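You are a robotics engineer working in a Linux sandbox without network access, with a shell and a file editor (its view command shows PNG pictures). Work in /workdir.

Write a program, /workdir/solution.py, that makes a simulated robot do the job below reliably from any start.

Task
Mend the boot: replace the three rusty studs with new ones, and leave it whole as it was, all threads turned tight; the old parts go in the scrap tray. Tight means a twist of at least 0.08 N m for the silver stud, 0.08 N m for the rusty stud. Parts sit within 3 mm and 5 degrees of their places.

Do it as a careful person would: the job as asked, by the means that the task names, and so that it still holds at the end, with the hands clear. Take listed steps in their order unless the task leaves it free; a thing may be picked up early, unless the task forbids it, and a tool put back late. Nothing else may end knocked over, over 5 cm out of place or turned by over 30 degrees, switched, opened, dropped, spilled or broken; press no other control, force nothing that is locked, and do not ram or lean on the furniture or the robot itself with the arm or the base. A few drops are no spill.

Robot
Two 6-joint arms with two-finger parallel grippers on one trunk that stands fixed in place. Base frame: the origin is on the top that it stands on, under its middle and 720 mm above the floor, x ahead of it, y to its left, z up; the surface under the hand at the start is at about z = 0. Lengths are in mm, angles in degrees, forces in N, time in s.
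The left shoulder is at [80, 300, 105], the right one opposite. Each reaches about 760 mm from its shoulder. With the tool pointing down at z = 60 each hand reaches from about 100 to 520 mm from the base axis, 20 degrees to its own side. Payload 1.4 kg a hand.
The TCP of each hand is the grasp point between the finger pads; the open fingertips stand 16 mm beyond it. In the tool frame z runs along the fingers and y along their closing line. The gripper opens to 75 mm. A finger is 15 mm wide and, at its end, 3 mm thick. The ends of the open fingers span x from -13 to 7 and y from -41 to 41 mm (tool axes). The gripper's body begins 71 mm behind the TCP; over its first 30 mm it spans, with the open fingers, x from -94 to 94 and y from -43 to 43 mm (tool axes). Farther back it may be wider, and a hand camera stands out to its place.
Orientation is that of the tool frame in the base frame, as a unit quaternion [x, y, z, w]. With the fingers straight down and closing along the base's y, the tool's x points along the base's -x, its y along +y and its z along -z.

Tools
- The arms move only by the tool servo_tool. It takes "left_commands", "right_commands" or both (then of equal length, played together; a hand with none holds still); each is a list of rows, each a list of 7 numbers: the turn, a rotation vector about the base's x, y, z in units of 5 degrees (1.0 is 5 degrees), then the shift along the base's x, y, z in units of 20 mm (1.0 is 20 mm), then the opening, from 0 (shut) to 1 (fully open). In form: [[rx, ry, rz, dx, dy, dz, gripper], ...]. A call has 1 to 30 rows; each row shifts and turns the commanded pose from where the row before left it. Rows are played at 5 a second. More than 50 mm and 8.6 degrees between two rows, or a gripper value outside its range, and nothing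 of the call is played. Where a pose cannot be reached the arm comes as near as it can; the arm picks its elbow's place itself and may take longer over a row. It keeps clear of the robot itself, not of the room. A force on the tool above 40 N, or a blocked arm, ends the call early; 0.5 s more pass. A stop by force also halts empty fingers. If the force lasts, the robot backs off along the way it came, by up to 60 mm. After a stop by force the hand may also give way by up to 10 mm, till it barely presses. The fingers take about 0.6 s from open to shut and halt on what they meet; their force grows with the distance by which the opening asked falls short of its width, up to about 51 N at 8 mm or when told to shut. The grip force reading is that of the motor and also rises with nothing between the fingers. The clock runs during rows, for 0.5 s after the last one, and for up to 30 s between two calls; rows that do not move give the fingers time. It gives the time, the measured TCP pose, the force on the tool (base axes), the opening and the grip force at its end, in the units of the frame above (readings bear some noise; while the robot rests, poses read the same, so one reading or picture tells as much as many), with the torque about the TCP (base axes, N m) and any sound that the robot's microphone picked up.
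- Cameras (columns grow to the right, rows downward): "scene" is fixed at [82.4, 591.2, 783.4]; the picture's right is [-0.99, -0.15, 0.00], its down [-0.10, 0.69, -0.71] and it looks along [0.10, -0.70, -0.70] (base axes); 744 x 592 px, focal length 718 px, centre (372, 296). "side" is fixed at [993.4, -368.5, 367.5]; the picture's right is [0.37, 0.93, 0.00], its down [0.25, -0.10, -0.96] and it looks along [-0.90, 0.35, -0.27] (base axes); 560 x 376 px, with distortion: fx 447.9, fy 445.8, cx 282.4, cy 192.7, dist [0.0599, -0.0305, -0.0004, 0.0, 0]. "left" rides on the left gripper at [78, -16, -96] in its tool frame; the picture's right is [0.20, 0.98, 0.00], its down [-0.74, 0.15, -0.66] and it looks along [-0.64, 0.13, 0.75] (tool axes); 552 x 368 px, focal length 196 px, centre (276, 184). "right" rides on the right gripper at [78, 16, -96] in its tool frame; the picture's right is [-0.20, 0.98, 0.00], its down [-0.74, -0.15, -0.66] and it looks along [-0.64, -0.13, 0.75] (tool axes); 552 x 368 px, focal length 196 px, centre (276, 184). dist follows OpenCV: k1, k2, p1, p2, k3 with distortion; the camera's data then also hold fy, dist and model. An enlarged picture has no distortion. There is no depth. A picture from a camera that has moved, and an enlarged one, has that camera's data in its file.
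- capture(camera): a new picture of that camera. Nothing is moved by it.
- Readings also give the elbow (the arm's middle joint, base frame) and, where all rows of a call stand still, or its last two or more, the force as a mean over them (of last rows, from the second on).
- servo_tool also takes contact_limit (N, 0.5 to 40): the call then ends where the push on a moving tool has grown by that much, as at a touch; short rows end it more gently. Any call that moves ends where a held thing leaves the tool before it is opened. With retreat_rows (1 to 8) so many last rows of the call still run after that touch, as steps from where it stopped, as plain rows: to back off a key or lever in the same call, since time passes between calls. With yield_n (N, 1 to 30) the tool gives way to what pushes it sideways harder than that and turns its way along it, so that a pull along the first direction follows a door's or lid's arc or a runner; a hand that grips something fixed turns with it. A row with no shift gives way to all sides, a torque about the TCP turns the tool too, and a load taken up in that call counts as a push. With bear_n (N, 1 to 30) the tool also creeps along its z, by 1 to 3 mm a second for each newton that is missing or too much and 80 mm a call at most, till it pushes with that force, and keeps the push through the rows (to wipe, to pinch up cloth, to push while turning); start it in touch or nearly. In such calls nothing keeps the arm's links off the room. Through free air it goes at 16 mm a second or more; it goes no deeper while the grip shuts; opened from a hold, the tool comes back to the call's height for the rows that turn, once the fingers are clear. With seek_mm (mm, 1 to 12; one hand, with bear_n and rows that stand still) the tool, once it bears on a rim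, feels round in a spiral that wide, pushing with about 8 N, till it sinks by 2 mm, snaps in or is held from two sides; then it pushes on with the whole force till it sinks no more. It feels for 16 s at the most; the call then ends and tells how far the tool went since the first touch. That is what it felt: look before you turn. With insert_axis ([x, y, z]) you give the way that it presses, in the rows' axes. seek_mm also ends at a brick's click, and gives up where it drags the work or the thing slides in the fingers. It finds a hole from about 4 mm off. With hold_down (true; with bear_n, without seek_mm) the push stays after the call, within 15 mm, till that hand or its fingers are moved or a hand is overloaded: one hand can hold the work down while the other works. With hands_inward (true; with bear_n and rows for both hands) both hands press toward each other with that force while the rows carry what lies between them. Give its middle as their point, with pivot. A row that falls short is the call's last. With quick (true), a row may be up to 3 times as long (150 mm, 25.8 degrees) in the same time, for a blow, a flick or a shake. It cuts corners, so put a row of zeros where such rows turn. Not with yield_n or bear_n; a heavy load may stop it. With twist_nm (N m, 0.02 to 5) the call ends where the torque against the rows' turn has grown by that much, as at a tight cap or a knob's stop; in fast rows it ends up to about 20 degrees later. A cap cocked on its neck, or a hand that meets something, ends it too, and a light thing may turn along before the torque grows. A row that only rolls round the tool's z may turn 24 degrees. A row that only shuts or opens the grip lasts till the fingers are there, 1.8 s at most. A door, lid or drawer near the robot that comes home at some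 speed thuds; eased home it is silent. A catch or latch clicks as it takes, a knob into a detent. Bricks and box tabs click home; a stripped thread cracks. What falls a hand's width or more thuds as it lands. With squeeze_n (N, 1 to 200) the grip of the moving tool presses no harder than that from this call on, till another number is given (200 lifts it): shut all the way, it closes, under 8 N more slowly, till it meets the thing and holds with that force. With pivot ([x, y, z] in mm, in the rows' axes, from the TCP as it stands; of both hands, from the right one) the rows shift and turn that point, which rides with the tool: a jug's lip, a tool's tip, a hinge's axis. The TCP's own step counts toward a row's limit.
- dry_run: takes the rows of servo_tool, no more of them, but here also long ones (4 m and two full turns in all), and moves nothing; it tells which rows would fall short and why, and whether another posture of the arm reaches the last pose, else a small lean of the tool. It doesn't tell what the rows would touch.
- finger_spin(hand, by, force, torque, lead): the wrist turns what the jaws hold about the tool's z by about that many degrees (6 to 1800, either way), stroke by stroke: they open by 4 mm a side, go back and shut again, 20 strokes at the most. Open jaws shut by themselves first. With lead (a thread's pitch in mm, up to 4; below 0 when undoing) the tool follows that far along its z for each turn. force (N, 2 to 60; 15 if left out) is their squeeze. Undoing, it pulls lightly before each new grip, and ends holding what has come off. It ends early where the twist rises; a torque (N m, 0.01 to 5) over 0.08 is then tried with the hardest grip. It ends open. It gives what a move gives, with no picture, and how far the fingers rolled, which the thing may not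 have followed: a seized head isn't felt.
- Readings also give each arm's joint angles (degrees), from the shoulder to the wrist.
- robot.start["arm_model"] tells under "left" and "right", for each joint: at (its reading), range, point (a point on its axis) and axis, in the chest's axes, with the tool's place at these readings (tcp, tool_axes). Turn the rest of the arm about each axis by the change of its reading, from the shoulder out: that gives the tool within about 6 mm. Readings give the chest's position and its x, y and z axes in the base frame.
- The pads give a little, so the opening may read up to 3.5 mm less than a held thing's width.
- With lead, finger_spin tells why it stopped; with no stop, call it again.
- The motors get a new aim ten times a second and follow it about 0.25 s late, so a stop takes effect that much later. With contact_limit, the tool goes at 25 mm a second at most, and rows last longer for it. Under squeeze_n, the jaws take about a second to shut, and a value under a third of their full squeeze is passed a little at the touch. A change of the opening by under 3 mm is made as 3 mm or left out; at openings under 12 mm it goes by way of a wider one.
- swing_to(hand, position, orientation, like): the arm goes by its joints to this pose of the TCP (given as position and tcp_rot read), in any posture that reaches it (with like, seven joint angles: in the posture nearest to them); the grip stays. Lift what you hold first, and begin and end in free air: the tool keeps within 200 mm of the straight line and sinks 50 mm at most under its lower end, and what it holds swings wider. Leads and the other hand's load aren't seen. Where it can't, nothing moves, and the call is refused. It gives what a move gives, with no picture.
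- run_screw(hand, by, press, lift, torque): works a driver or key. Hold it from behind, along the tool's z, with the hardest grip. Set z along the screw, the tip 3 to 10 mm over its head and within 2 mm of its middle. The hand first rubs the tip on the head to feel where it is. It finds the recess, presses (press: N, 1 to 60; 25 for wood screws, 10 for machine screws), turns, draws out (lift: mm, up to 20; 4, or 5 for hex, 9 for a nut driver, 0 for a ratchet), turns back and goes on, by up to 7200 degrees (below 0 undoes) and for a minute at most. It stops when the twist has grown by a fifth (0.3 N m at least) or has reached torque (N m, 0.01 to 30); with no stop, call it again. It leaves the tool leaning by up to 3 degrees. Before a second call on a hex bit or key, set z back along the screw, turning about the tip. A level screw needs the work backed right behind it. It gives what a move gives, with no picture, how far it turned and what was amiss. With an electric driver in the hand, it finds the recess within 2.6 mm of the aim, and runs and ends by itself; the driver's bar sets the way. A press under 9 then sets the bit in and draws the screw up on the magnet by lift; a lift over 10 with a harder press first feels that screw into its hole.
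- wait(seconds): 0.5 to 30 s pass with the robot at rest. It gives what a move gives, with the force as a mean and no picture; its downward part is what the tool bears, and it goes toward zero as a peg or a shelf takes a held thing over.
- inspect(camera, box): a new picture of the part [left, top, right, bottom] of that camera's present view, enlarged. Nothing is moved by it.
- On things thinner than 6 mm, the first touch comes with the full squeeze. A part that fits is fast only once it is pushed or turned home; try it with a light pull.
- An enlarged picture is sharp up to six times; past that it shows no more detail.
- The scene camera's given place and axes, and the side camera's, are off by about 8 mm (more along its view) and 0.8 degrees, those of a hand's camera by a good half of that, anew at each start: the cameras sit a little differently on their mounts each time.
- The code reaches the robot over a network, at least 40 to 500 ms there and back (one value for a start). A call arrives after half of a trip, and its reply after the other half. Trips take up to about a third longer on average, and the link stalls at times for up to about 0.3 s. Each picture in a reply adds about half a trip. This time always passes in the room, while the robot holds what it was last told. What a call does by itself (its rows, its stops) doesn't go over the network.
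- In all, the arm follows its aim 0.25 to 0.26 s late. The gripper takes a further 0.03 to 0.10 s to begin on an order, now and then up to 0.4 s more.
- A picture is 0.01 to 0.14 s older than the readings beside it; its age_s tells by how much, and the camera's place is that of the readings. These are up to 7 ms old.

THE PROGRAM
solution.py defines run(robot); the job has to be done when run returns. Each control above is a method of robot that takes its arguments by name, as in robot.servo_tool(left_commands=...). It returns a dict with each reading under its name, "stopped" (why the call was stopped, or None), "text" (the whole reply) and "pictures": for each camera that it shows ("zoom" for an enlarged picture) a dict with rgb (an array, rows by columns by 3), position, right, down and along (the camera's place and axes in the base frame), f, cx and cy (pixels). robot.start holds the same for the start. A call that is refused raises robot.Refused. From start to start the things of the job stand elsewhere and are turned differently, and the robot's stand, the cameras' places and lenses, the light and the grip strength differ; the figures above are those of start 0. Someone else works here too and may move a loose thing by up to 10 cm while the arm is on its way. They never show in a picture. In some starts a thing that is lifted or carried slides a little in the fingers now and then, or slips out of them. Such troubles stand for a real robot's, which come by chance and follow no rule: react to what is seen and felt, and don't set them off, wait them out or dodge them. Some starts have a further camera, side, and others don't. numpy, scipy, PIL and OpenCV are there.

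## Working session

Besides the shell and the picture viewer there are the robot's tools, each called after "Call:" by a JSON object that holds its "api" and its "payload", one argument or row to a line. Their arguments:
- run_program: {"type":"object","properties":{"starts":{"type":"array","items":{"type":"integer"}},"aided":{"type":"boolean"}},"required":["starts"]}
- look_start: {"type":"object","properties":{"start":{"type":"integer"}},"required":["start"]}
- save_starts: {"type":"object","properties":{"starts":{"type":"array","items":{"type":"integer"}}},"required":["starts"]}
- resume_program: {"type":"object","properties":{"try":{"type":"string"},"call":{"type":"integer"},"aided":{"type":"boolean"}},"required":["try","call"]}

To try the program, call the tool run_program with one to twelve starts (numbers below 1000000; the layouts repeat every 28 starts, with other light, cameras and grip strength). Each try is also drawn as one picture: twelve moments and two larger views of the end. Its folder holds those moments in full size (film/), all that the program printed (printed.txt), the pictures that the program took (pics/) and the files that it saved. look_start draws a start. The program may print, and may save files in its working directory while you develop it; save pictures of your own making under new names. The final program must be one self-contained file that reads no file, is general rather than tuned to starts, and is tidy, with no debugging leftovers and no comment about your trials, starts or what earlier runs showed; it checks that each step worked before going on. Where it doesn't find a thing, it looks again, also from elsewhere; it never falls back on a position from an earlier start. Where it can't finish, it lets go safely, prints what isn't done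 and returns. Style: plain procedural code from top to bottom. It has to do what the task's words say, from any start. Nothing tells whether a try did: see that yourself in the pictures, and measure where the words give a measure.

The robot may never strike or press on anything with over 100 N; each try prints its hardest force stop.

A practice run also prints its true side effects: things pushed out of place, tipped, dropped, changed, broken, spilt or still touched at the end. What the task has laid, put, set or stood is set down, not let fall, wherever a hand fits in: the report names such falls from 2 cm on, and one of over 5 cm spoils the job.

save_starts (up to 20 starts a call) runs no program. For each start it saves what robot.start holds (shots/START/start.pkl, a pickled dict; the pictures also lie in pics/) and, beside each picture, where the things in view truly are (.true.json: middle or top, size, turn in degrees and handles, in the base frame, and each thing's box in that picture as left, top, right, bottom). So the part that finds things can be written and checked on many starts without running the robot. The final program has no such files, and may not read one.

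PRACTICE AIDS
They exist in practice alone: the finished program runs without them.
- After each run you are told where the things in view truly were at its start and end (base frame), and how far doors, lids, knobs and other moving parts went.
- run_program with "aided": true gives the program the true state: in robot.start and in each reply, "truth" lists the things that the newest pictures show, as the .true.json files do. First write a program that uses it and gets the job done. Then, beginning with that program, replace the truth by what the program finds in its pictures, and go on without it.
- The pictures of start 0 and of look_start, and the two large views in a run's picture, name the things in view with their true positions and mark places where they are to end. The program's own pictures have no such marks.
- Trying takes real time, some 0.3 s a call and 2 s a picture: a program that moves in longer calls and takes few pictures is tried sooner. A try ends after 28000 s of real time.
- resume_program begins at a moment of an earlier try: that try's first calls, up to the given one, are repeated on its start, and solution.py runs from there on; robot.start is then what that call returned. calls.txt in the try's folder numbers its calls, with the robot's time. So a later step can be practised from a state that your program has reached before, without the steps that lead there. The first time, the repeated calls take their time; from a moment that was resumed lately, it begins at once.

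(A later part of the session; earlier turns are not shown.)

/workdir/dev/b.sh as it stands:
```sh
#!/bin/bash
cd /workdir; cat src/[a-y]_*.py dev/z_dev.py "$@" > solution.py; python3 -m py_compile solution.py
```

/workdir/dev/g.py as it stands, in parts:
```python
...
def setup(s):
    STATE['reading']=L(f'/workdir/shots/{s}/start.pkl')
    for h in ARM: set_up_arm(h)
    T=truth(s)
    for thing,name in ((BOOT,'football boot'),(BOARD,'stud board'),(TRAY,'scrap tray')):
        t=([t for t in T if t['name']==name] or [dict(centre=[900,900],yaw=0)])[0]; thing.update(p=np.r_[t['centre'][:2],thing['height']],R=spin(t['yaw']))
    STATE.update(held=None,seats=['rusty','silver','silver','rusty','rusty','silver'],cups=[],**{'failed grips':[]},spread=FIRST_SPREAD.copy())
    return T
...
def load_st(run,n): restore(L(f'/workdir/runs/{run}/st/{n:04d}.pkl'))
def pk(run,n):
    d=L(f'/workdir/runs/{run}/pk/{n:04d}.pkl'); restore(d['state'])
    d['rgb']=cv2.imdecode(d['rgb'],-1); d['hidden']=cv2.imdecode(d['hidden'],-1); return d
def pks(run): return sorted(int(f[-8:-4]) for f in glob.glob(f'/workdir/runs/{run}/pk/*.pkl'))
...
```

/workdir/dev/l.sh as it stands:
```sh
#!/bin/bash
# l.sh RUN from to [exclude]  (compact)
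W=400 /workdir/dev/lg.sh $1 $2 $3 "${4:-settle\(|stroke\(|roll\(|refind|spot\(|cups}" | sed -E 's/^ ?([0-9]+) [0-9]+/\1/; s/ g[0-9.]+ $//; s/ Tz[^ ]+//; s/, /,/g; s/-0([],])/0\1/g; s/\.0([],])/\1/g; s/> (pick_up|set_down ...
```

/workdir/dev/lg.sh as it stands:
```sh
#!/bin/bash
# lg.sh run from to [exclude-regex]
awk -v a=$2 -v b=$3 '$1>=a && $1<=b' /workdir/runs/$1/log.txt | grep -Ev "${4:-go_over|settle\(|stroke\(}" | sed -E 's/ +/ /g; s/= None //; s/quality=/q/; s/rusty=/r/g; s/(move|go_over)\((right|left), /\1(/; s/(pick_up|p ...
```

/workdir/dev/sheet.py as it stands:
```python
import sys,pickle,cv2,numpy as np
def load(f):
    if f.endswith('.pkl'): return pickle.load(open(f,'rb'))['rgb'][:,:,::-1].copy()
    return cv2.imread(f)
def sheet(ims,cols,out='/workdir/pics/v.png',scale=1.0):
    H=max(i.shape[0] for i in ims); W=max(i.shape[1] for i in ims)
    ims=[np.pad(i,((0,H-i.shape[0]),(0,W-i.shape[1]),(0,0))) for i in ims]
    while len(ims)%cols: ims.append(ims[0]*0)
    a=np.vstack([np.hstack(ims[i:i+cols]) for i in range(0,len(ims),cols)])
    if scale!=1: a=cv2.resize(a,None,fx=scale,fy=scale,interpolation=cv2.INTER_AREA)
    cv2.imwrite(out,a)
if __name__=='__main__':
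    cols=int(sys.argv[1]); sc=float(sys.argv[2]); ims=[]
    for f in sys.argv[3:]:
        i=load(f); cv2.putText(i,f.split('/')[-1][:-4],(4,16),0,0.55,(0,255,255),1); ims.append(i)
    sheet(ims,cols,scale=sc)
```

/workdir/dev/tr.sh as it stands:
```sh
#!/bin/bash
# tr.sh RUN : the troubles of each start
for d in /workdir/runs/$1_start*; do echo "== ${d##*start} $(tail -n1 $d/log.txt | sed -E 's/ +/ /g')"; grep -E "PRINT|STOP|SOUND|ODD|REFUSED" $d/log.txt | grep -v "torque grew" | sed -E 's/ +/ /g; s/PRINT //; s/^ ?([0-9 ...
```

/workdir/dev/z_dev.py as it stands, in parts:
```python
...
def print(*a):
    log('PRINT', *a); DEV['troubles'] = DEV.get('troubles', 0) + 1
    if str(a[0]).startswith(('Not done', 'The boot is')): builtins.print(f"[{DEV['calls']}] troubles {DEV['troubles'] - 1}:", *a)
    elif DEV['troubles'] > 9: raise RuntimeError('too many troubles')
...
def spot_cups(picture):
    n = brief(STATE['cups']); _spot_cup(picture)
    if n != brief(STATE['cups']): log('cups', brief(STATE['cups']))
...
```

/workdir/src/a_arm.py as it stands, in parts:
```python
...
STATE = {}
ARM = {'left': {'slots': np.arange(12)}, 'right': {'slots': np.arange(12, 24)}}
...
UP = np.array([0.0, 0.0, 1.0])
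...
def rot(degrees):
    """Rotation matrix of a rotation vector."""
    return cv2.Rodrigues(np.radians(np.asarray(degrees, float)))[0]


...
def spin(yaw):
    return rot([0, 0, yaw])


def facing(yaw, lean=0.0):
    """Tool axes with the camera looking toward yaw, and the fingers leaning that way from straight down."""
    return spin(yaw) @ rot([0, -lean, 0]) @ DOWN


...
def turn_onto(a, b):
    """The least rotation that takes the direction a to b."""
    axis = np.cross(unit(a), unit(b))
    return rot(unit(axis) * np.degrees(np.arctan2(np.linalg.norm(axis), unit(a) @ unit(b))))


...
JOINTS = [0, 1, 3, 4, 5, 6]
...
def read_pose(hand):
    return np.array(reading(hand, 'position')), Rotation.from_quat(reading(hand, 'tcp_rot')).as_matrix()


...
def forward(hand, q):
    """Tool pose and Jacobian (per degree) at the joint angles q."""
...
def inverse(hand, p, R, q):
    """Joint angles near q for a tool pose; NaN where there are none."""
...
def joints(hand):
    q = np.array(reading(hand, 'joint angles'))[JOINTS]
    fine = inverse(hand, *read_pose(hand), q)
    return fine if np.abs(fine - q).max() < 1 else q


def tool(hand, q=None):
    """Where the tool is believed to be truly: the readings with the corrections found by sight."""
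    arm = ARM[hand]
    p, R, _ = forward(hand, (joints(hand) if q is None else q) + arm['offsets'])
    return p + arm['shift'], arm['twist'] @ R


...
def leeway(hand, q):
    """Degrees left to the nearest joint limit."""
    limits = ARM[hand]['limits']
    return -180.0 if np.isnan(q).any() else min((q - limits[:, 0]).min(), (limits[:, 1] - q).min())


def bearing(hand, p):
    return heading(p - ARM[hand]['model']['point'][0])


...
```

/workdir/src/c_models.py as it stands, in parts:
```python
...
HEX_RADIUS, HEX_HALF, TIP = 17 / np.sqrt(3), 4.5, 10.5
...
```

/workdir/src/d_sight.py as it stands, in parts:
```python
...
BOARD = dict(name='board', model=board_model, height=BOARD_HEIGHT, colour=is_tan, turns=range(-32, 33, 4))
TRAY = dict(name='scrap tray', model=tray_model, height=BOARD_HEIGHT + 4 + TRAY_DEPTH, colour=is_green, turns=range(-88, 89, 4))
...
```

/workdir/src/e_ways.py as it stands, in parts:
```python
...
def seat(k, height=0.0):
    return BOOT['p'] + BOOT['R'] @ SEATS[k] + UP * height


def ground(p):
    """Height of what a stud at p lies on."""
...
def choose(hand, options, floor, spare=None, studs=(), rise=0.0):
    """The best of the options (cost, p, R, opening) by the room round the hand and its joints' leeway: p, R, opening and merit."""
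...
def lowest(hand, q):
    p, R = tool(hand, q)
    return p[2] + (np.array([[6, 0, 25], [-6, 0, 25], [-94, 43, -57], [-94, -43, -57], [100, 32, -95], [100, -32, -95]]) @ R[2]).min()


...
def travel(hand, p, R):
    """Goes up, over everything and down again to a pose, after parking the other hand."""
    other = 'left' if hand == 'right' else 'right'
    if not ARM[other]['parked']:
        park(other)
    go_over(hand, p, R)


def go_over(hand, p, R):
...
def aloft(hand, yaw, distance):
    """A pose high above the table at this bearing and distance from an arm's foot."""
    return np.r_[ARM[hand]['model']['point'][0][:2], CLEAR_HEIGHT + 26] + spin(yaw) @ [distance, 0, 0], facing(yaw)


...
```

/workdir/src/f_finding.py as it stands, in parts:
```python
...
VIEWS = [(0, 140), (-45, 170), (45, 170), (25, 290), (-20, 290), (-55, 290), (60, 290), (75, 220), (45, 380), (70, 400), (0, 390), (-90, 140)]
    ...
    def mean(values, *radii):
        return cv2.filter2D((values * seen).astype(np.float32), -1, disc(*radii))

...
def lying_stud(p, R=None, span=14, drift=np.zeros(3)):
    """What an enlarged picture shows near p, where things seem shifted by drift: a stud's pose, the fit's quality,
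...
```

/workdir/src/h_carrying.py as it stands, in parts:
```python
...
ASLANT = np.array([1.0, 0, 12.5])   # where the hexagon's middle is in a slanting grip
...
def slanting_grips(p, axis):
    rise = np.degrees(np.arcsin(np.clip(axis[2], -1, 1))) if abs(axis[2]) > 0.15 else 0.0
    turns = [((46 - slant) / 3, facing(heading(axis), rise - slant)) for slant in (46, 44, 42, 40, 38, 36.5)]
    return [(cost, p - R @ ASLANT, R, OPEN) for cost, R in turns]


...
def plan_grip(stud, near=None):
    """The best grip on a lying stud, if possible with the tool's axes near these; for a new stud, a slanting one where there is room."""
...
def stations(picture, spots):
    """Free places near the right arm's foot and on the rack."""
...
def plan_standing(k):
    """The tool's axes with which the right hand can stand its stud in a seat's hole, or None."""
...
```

```bash
cd /workdir/dev; (OMP_NUM_THREADS=1 python3 t32.py 0 2 > /tmp/a.txt 2>&1 &  OMP_NUM_THREADS=1 python3 t32.py 1 2 > /tmp/b.txt 2>&1; wait); sleep 20; sort -n /tmp/a.txt /tmp/b.txt
```

```text
0 t110 L0a-135 >[263,-367,26] L40a180 YYY | t90 L12a-0 >[263,-367,26] L46a180 YYY | t90 L12a-15 >[263,-367,26] L40a180 YYY 3
1 t90 L12a-90 >[259,-347,26] L46a180 YYY | t90 L25a-0 >[259,-347,26] L44a180 YYY | t90 L12a-165 >[257,-310,26] L40a180 YYY 3
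2 t90 L0a-90 >[259,-205,26] L38a180 YYY | t78 L12a-78 >[261,-242,26] L38a-180 YYY | t91 L12a15 >[263,-292,26] L44a180 YYY 3
3 t90 L0a-0 >[225,-300,8] L38a-180 YYY | t90 L25a180 >[142,-443,8] L38a180 YYY | t90 L12a-0 >[128,-417,8] L38a180 YYY 5
4 t90 L0a-0 >[263,-317,26] L46a180 YYY | t90 L12a90 >[263,-280,26] L44a180 YYY | t90 L0a-120 >[263,-193,26] L38a-180 YYY 3
5 t90 L12a-105 >[322,-197,26] L38a180 YYY | t90 L0a-0 >[163,-387,8] L38a-180 YYY | t90 L12a105 >[255,-300,8] L38a180 YYY 5
6 t90 L25a-76 >[307,-170,26] L38a180 YYY | t90 L38a180 YYY | t90 L25a0 >[163,-387,8] L38a-180 YYY 3
7 t90 L0a-0 >[276,-290,26] L44a180 YYY | t90 L0a15 >[276,-290,26] L44a180 YYY | t90 L12a-0 >[276,-290,26] L44a180 YYY 3
8 t74 L12a-90 >[263,-230,26] L38a180 YYY | t90 L0a-15 >[263,-230,26] L46a-180 YYY | t90 L0a-0 >[263,-230,26] L46a180 YYY 3
9 t90 L12a-165 >[225,-300,8] L38a-180 YYY | t90 L25a-132 >[225,-300,8] L38a180 YYY | t90 L12a-90 >[298,-248,26] L44a180 YYY 5
10 t90 L0a-60 >[218,-219,26] L46a-180 YYY | t110 L12a-166 >[211,-305,26] L38a-180 YYY | t90 L12a105 >[218,-219,26] L44a180 YYY 2
11 t90 L12a-75 >[158,-469,8] L38a180 YYY | t90 L0a-0 >[128,-417,8] L38a180 YYY | t90 L25a-0 >[142,-443,8] L38a-180 YYY 5
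12 t42 L12a-117 >[325,-216,26] L38a180 YYY | t90 L12a-0 >[243,-233,8] L38a-180 YYY | t90 L38a-180 YYY 3
13 t90 L0a-15 >[256,-399,26] L46a-180 YYY | t90 L12a-0 >[256,-399,26] L46a-180 YYY | t90 L12a0 >[256,-399,26] L46a-180 YYY 3
14 t90 L25a-48 >[215,-356,8] L38a180 YYY | t105 L12a-0 >[163,-387,8] L38a180 YYY | t90 L42a180 YYY 4
15 t90 L12a75 >[263,-317,26] L46a180 YYY | t110 L12a57 >[263,-317,26] L46a180 YYY | t90 L12a61 >[263,-317,26] L46a180 YYY 3
16 t90 L25a0 >[277,-334,26] L44a180 YYY | t90 L0a105 >[277,-334,26] L44a180 YYY | t90 L12a180 >[195,-300,8] L38a-180 YYY 3
17 t90 L12a-180 >[263,-367,26] L38a-180 YYY | t90 L12a0 >[263,-367,26] L42a-180 YYY | t90 L0a-75 >[263,-330,26] L44a180 YYY 3
18 t90 L12a-0 >[250,-329,26] L46a-180 YYY | t90 L12a180 >[250,-329,26] L37a-180 YYY | t90 L12a-134 >[250,-329,26] L46a-180 YYY 3
19 t90 L12a-15 >[205,-387,26] L44a-180 YYY | t90 L12a31 >[205,-387,26] L44a-180 YYY | t90 L12a-0 >[205,-387,26] L44a-180 YYY 2
20 t90 L0a0 >[263,-317,26] L46a180 YYY | t90 L0a90 >[263,-280,26] L44a180 YYY | t90 L0a120 >[263,-280,26] L38a180 YYY 3
21 t90 L12a0 >[225,-300,8] L38a-180 YYY | t90 L12a180 >[128,-417,8] L38a180 YYY | t90 L12a-0 >[225,-300,8] L38a-180 YYY 4
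22 t90 L42a-180 YYY | t90 L0a-60 >[242,-217,26] L46a180 YYY | t90 L0a-105 >[238,-180,26] L38a180 YYY 2
23 t90 L12a75 >[260,-294,26] L42a-180 YYY | t90 L12a-75 >[260,-294,26] L44a180 YYY | t90 L12a75 >[259,-331,26] L46a180 YYY 3
24 t90 L12a61 >[263,-367,26] L46a180 YYY | t90 L12a0 >[263,-367,26] L46a-180 YYY | t90 L12a-0 >[263,-367,26] L46a-180 YYY 2
25 t90 L0a75 >[273,-416,26] L44a-180 YYY | t90 L0a-120 >[273,-416,26] L42a180 YYY | t90 L12a-105 >[273,-416,26] L40a180 YYY 3
26 t90 L12a-105 >[273,-368,26] L40a-180 YYY | t90 L12a-180 >[273,-368,26] L46a-180 YYY | t97 L12a1 >[273,-368,26] L37a180 YYY 3
27 t90 L12a-0 >[267,-331,26] L46a180 YYY | t90 L12a-0 >[267,-331,26] L46a180 YYY | t90 L0a15 >[267,-331,26] L46a180 YYY 3
```

```bash
cd /workdir/dev; ls ../runs/024_start31/st | tr '\n' ' ' | cut -c1-600; echo; W=260 ./l.sh 024_start31 345 362 | tail -22; cat > t57.py <<'E'
from g import *
import g
G=go_over.__globals__
SIM={}
def fake(name, **k):
    r=STATE['reading']
    r['stopped']=None; r['text']=''
    if name=='servo_tool':
        for hand in ARM:
            rows=k.get(hand+'_commands')
            if not rows: continue
            p,R=SIM[hand]; q=joints(hand)
            for row in rows:
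                lim=(150,25.8) if k.get('quick') else (50,8.6)
                assert np.linalg.norm(row[:3])*5<=lim[1] and np.linalg.norm(row[3:6])*20<=lim[0],row
                p=p+20*np.array(row[3:6]); R=rot(5*np.array(row[:3]))@R
                q2=inverse(hand,p,R,q)
                lw=leeway(hand,q2)
                SIM['lw']=min(SIM.get('lw',99),lw); SIM['rows']=SIM.get('rows',0)+1
                if lw<-0.2: r['text']='out of reach'; break
                q=q2; SIM['low']=SIM.get('low',[])+[lowest(hand,q)]
            SIM[hand]=p,R
            pp,RR,_=forward(hand,q); a=np.array(r[hand+'_joint angles']); a[JOINTS]=q
            r[hand+'_joint angles']=a.tolist(); r[hand+'_position']=pp.tolist(); r[hand+'_tcp_rot']=Rotation.from_matrix(RR).as_quat().tolist()
    elif name=='swing_to': SIM[k['hand']]=read_pose(k['hand'])
    return r
G['call']=fake
def sync():
    for h in ARM: SIM[h]=ARM[h]['aim']=read_pose(h); ARM[h]['sag']=np.zeros(6)
if __name__=='__main__':
  rng=np.random.default_rng(int(sys.argv[1]))
  for s in range(int(sys.argv[1]),28,4):
    T=setup(s); sync(); t0=time.time()
    if s in (25,26): BOARD.update(p=np.array([345,-478 if s==25 else -430,8.]),R=spin(-90)); TRAY.update(p=BOARD['p']+[40,0,22],R=spin(-90))
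    STATE['seats']=['empty','silver','silver','empty','empty','silver']
    G['in_view']=lambda *a: True
    poses=[aloft('right',*v) for v in VIEWS]
    for place in stations(None,[]):
        for yaw in bearing('right',place)+np.arange(84,277,24):
            gr=choose('right',slanting_grips(place+8.5*UP,spin(yaw)[:,0]),place[2],rise=20)
            if gr: poses.append((gr[0]+40*UP,gr[1]))
    for t in T:
        if t['name']=='silver stud' and t['centre'][2]<60:
            R=spin(t['yaw'])@rot([0,t['tilt'],0]); p=np.array(t['centre'],float); p[2]=ground(p)+8.5
            pp,Rg,w=plan_grip(dict(p=p,R=R,rusty=False,drift=np.zeros(3),neighbours=[])); poses+=[(pp+40*UP,Rg)]*3
            poses.append((np.r_[p[:2],181]-spin(bearing('right',p))@[20,0,0],facing(bearing('right',p))))
    R=facing(180,-38); ax=R.T@spin(0)@rot([0,90,0])
    for sl in (38,46):
        R=facing(0,-sl); STATE['held']=(ASLANT,R.T@rot([0,90,0]))
        for k in (0,3,4):
            Rs=plan_standing(k)
            if Rs is not None: poses+=[(seat(k,TIP+28)-Rs@ASLANT,Rs)]*2
    bad=0;n=0;errs=[];rows=[]
    for i in rng.permutation(len(poses)):
        SIM['lw']=99;SIM['rows']=0;n+=1
        p0,R0=tool('right')
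        try:
            travel('right',*poses[i]); errs.append(np.linalg.norm(tool('right')[0]-poses[i][0])); rows.append(SIM['rows'])
        except Trouble as e:
            bad+=1; print('  ',e,p0,R0[:,2],poses[i][0],poses[i][1][:,2],SIM['lw']); sync()
    print(s,n,'bad',bad,'err max %.1f'%max(errs),'rows',np.mean(rows).round(),max(rows),'cpu',round(time.time()-t0),flush=True)
E
(OMP_NUM_THREADS=1 python3 t57.py 0 > /tmp/a.txt 2>&1 &  OMP_NUM_THREADS=1 python3 t57.py 1 > /tmp/b.txt 2>&1; wait); sleep 5; cat /tmp/a.txt /tmp/b.txt | cut -c1-200 | head -50
```

```text
0002.pkl 0013.pkl 0104.pkl 0117.pkl 0131.pkl 0133.pkl 0217.pkl 0231.pkl 0245.pkl 0247.pkl 0314.pkl 0328.pkl 0330.pkl 0333.pkl 0347.pkl 0350.pkl 0353.pkl 0356.pkl 0359.pkl 0362.pkl 0365.pkl 0368.pkl 0371.pkl 0374.pkl 0377.pkl 

353 > lay_down()
354 go_over([197.9,-324.3,181],<y-10 z[0,0,-1]>) -> r [197.4,-324.3,181.4] <y-10 z[0.22,-0.04,-0.97]> F[-0.5,0.7,-1.8] w18.4
356 measure_held() = pic ([-0.3,0,12.5],<y1 z[-0.98,-0.01,-0.21]>) world ([200.4,-324.8,169.3],<y-11 z[0.89,-0.17,0.43]>)TRUE silver [196,-327,172] yaw115.0 tilt65 z[155,188] 
356 plan_laying(list19,([230.2,-122.8,13],[254.2,-625.3,13],[107.2,-545.8,13],[104.2,-515.8,13],[408.7,-59.8,13],[249.7,-553.3,13],[476.2,-224.8,13])) = ([164.4,-385.3,21.1],<y57 z[-0.09,-0.13,-0.99]>) 
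356 PRINT put_in: a place is out of reach
356 > put_in(0)
356 plan_standing(0) 
356 > lay_down()
357 go_over([197.9,-324.3,181],<y-10 z[0,0,-1]>) -> r [196.3,-324.1,181.1] <y-10 z[0.22,-0.04,-0.97]> F[-1.5,0.5,0.7] w18.4
359 measure_held() = pic ([-0.3,0,12.5],<y1 z[-0.98,-0.01,-0.21]>) world ([199.4,-324.6,169],<y-11 z[0.89,-0.17,0.43]>)TRUE silver [195,-327,171] yaw116.0 tilt65 z[155,188] 
359 plan_laying(list19,([228.7,-121.8,13],[252.7,-622.8,13],[107.2,-544.8,13],[407.2,-58.8,13],[105.7,-516.3,13],[246.7,-556.8,13],[335.2,-552.3,13])) = ([164.4,-385.3,21.1],<y57 z[-0.09,-0.13,-0.99]>) 
359 PRINT put_in: a place is out of reach
359 > put_in(0)
359 plan_standing(0) 
359 > lay_down()
360 go_over([197.9,-324.3,181],<y-10 z[0,0,-1]>) -> r [197.1,-324.2,180.7] <y-10 z[0.22,-0.04,-0.98]> F[-0.1,-0.5,-2.7] w18.4
362 measure_held() = pic ([-0.1,0,12.3],<y1 z[-0.98,-0.01,-0.21]>) world ([199.9,-324.8,168.7],<y-11 z[0.89,-0.16,0.42]>)TRUE silver [195,-327,171] yaw115.0 tilt65 z[154,187] 
362 plan_laying(list19,([228.4,-123.5,13],[106.9,-545,13],[253.9,-626,13],[105.4,-516.5,13],[408.4,-59,13],[252.4,-555.5,13],[328.9,-549.5,13],[405.4,-516.5,13])) = ([164.4,-385.3,20.9],<y56 z[-0.09,-0.13,-0.99]>) 
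362 PRINT put_in: a place is out of reach
362 > put_in(0)
362 plan_standing(0) 
362 > lay_down()
0 61 bad 0 err max 6.5 rows 21.0 42 cpu 4
4 68 bad 0 err max 8.2 rows 21.0 44 cpu 4
8 68 bad 0 err max 8.2 rows 22.0 42 cpu 5
12 91 bad 0 err max 10.0 rows 21.0 49 cpu 7
16 70 bad 0 err max 8.6 rows 21.0 43 cpu 5
20 68 bad 0 err max 7.4 rows 22.0 52 cpu 5
24 58 bad 0 err max 6.6 rows 19.0 35 cpu 3
1 55 bad 0 err max 8.8 rows 20.0 44 cpu 3
5 104 bad 0 err max 9.8 rows 22.0 45 cpu 7
9 90 bad 0 err max 9.5 rows 21.0 44 cpu 6
13 64 bad 0 err max 8.2 rows 19.0 45 cpu 4
17 59 bad 0 err max 7.2 rows 19.0 37 cpu 4
21 83 bad 0 err max 9.3 rows 21.0 50 cpu 6
25 62 bad 0 err max 7.0 rows 20.0 40 cpu 4
```

```bash
cd /workdir/dev; ./tr.sh 024 | grep -E "==|reach" | head -40; cat > t58.py <<'E'
from t57 import *
import g
def t(run,n,p,y,z):
    load_st(run,n); sync()
    R=facing(y); R=turn_onto(R[:,2],np.array(z))@R
    try: travel('right',np.array(p),R); print(run,'ok',tool('right')[0],SIM['lw'])
    except Trouble as e: print(run,e)
t('024_start31',356,[164.4,-385.3,21.1+35],57,[-0.09,-0.13,-0.99])
E
python3 t58.py; W=260 ./l.sh 024_start40 596 604 | tail -8;  W=260 ./l.sh 024_start51 603 612 | tail -8
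```

```text
== 29  864 1573 END real 2290 cpu 52
== 30  667 1077 END real 1663 cpu 49
== 31  377 600 END real 936 cpu 46
350 put_in: a place is out of reach
374 free_hand: a place is out of reach
== 33  782 1308 END real 1941 cpu 143
== 36  969 1368 END real 2099 cpu 150
== 40  750 1223 END real 1892 cpu 140
600 put_in: a place is out of reach
695 put_in: a place is out of reach
750 put_in: a place is out of reach
== 45  971 1410 END real 2202 cpu 129
733 put_in: a place is out of reach
910 put_in: a place is out of reach
946 put_in: a place is out of reach
== 46 1163 2031 END real 2911 cpu 125
== 51  634 1062 END real 1590 cpu 68
607 put_in: a place is out of reach
631 free_hand: a place is out of reach
== 53  752 1181 END real 1778 cpu 122
349 put_in: a place is out of reach
515 put_in: a place is out of reach
550 put_in: a place is out of reach
581 put_in: a place is out of reach
024_start31 ok [ 163.19 -384.51   52.34] 1.9038330236753609e-06
599 > pick_up
599 plan_grip = ([220.6,-308.6,19.2],<y-119 z[0.32,0.58,-0.75]>,31.00) 
600 PRINT put_in: a place is out of reach
600 > put_in(3)
600 > find_loose(False,2)
601 go_over([200,-300,181],<y0 z[0,0,-1]>) -> r [201.1,-299,180.9] <y-0 z[0.12,0,-0.99]> F[0.7,1,-0.5] w30.8
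603 lying_stud = {p=[229.6,-297.2,14.7] R=<y-120 z[-0.49,-0.87,-0.04]> q0.46 high=5.98 rFalse} TRUE silver [237,-288,9] yaw-29.0 tilt90 z[0,17] 
604 lying_stud = {p=[241.8,-635.4,1] R=<y2 z[0.92,-0.01,0.39]> q0.31 high=-8.60 rFalse} TRUE none cpu2
608 go_over([197.9,-324.3,181],<y-10 z[0,0,-1]>) -> r [197.9,-324.9,181.3] <y-10 z[0.07,-0.02,-1]> F[-0.9,-0.4,-1.2] w19.9
610 measure_held() = pic ([-0.2,0,11.9],<y-13 z[-0.88,0.25,0.4]>) world ([199,-325.1,169.5],<y3 z[0.94,0.09,-0.33]>)TRUE silver [214,-323,168] yaw94.0 tilt110 z[155,181] 
610 plan_laying(list13,([228.2,-628.9,13],[84.2,-549.4,13],[396.2,-64.9,13],[82.7,-519.4,13],[220.7,-559.9,13],[295.7,-550.9,13])) = ([167.3,-217,19.3],<y-238 z[-0.32,0.31,-0.9]>) 
610 PRINT put_in: a place is out of reach
610 > put_in(4)
610 plan_standing(4) 
610 > lay_down()
611 go_over([197.9,-324.3,181],<y-10 z[0,0,-1]>) -> r [197.2,-324.6,181] <y-10 z[0.07,-0.01,-1]> F[0.1,0.8,-0.2] w19.9
```

```bash
cd /workdir/dev; cat >> t58.py <<'E'
t('024_start40',600,[220.6,-308.6,59.2],-119,[0.32,0.58,-0.75])
t('024_start51',610,[167.3,-217,19.3+35],-238,[-0.32,0.31,-0.9])
E
python3 t58.py; ls ../runs/024_start40/st | tr '\n' ' ' | cut -c1-400
cat > t59.py <<'E'
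from g import *
import g
G=lying_stud.__globals__
run=sys.argv[1]
for n in pks(run)[:400]:
    d=pk(run,n)
    if d['hand']!='right' or d['f']>300 or tool('right')[0][2]<165: continue
    STATE['cups']=[]; t0=time.time(); spot_cups(d)
    print(n,[c.round().tolist() for c in STATE['cups']],[t['centre'] for t in d['truth'] or [] if 'cup' in t['name']],round(time.time()-t0,1))
E
python3 t59.py 024_start53 | head -30
```

```text
024_start31 ok [ 163.19 -384.51   52.34] 1.9038330236753609e-06
024_start40 ok [ 220.2  -307.41   57.47] 1.9038330236753609e-06
024_start51 ok [ 166.32 -216.66   51.07] -9.282900691687246e-05
0002.pkl 0015.pkl 0107.pkl 0121.pkl 0135.pkl 0137.pkl 0269.pkl 0282.pkl 0284.pkl 0363.pkl 0376.pkl 0378.pkl 0381.pkl 0395.pkl 0407.pkl 0418.pkl 0442.pkl 0521.pkl 0540.pkl 0569.pkl 0573.pkl 0587.pkl 0599.pkl 0600.pkl 0605.pkl 0622.pkl 0634.pkl 0643.pkl 0652.pkl 0655.pkl 0667.pkl 0679.pkl 0691.pkl 0695.pkl 0707.pkl 0710.pkl 0722.pkl 0734.pkl 0746.pkl 0750.pkl Traceback (most recent call last):
  File "/workdir/dev/t59.py", line 8, in <module>
    STATE['cups']=[]; t0=time.time(); spot_cups(d)
                                      ~~~~~~~~~^^^
  File "/workdir/src/d_sight.py", line 188, in spot_cups
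    for middle in (BOARD['p'], tool('right')[0]):
                   ~~~~~^^^^^
KeyError: 'p'
```

```bash
cd /workdir/dev; sed -i "s/if d\['hand'\]!='right'/if 'p' not in d['state']['BOARD'] or d['hand']!='right'/" t59.py; python3 t59.py 024_start53 | head -24; python3 t59.py 024_start31 | head -14
```

```text
12 [[312.0, -672.0, 100.0]] [] 0.2
13 [[313.0, -674.0, 99.0]] [] 0.2
15 [] [[401.0, 513.0, -155.0]] 0.1
107 [[311.0, -675.0, 92.0]] [[310.0, -670.0, 48.0]] 0.2
120 [[312.0, -675.0, 92.0]] [[310.0, -670.0, 48.0]] 0.2
122 [] [[401.0, 513.0, -155.0]] 0.2
186 [[309.0, -676.0, 96.0]] [[310.0, -670.0, 48.0]] 0.2
199 [[309.0, -676.0, 97.0]] [[310.0, -670.0, 48.0]] 0.2
201 [] [[401.0, 513.0, -155.0]] 0.2
279 [[313.0, -676.0, 92.0]] [[310.0, -670.0, 48.0]] 0.2
292 [[314.0, -674.0, 94.0]] [[310.0, -670.0, 48.0]] 0.2
294 [[314.0, -674.0, 97.0]] [] 0.2
297 [[312.0, -675.0, 96.0]] [] 0.2
312 [[312.0, -673.0, 98.0]] [] 0.2
319 [[314.0, -674.0, 96.0]] [] 0.2
322 [[312.0, -673.0, 98.0]] [[401.0, 513.0, -155.0]] 0.2
338 [[312.0, -674.0, 97.0]] [] 0.2
351 [[314.0, -672.0, 96.0]] [] 0.2
355 [[312.0, -676.0, 97.0]] [[310.0, -670.0, 48.0]] 0.2
370 [[315.0, -680.0, 98.0]] [] 0.2
374 [] [[311.0, -679.0, 48.0], [401.0, 513.0, -155.0]] 0.2
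391 [] [[401.0, 513.0, -155.0]] 0.2
412 [] [[401.0, 513.0, -155.0]] 0.1
506 [[310.0, -682.0, 91.0]] [] 0.2
12 [[312.0, -470.0, 93.0]] [[310.0, -470.0, 48.0]] 0.2
13 [[314.0, -472.0, 93.0]] [[310.0, -470.0, 48.0]] 0.2
107 [] [] 0.2
111 [] [] 0.1
119 [] [[310.0, -470.0, 48.0]] 0.2
133 [] [[310.0, -470.0, 48.0]] 0.2
220 [] [] 0.2
224 [] [] 0.2
233 [] [[310.0, -470.0, 48.0]] 0.2
247 [] [[310.0, -470.0, 48.0]] 0.2
249 [] [] 0.2
316 [] [[310.0, -470.0, 48.0]] 0.2
330 [] [[310.0, -470.0, 48.0]] 0.2
332 [[316.0, -469.0, 96.0]] [[310.0, -470.0, 48.0]] 0.2
```

```bash
cd /workdir; cp -r src dev/src_025; dev/b.sh
```

```text
(no output)
```

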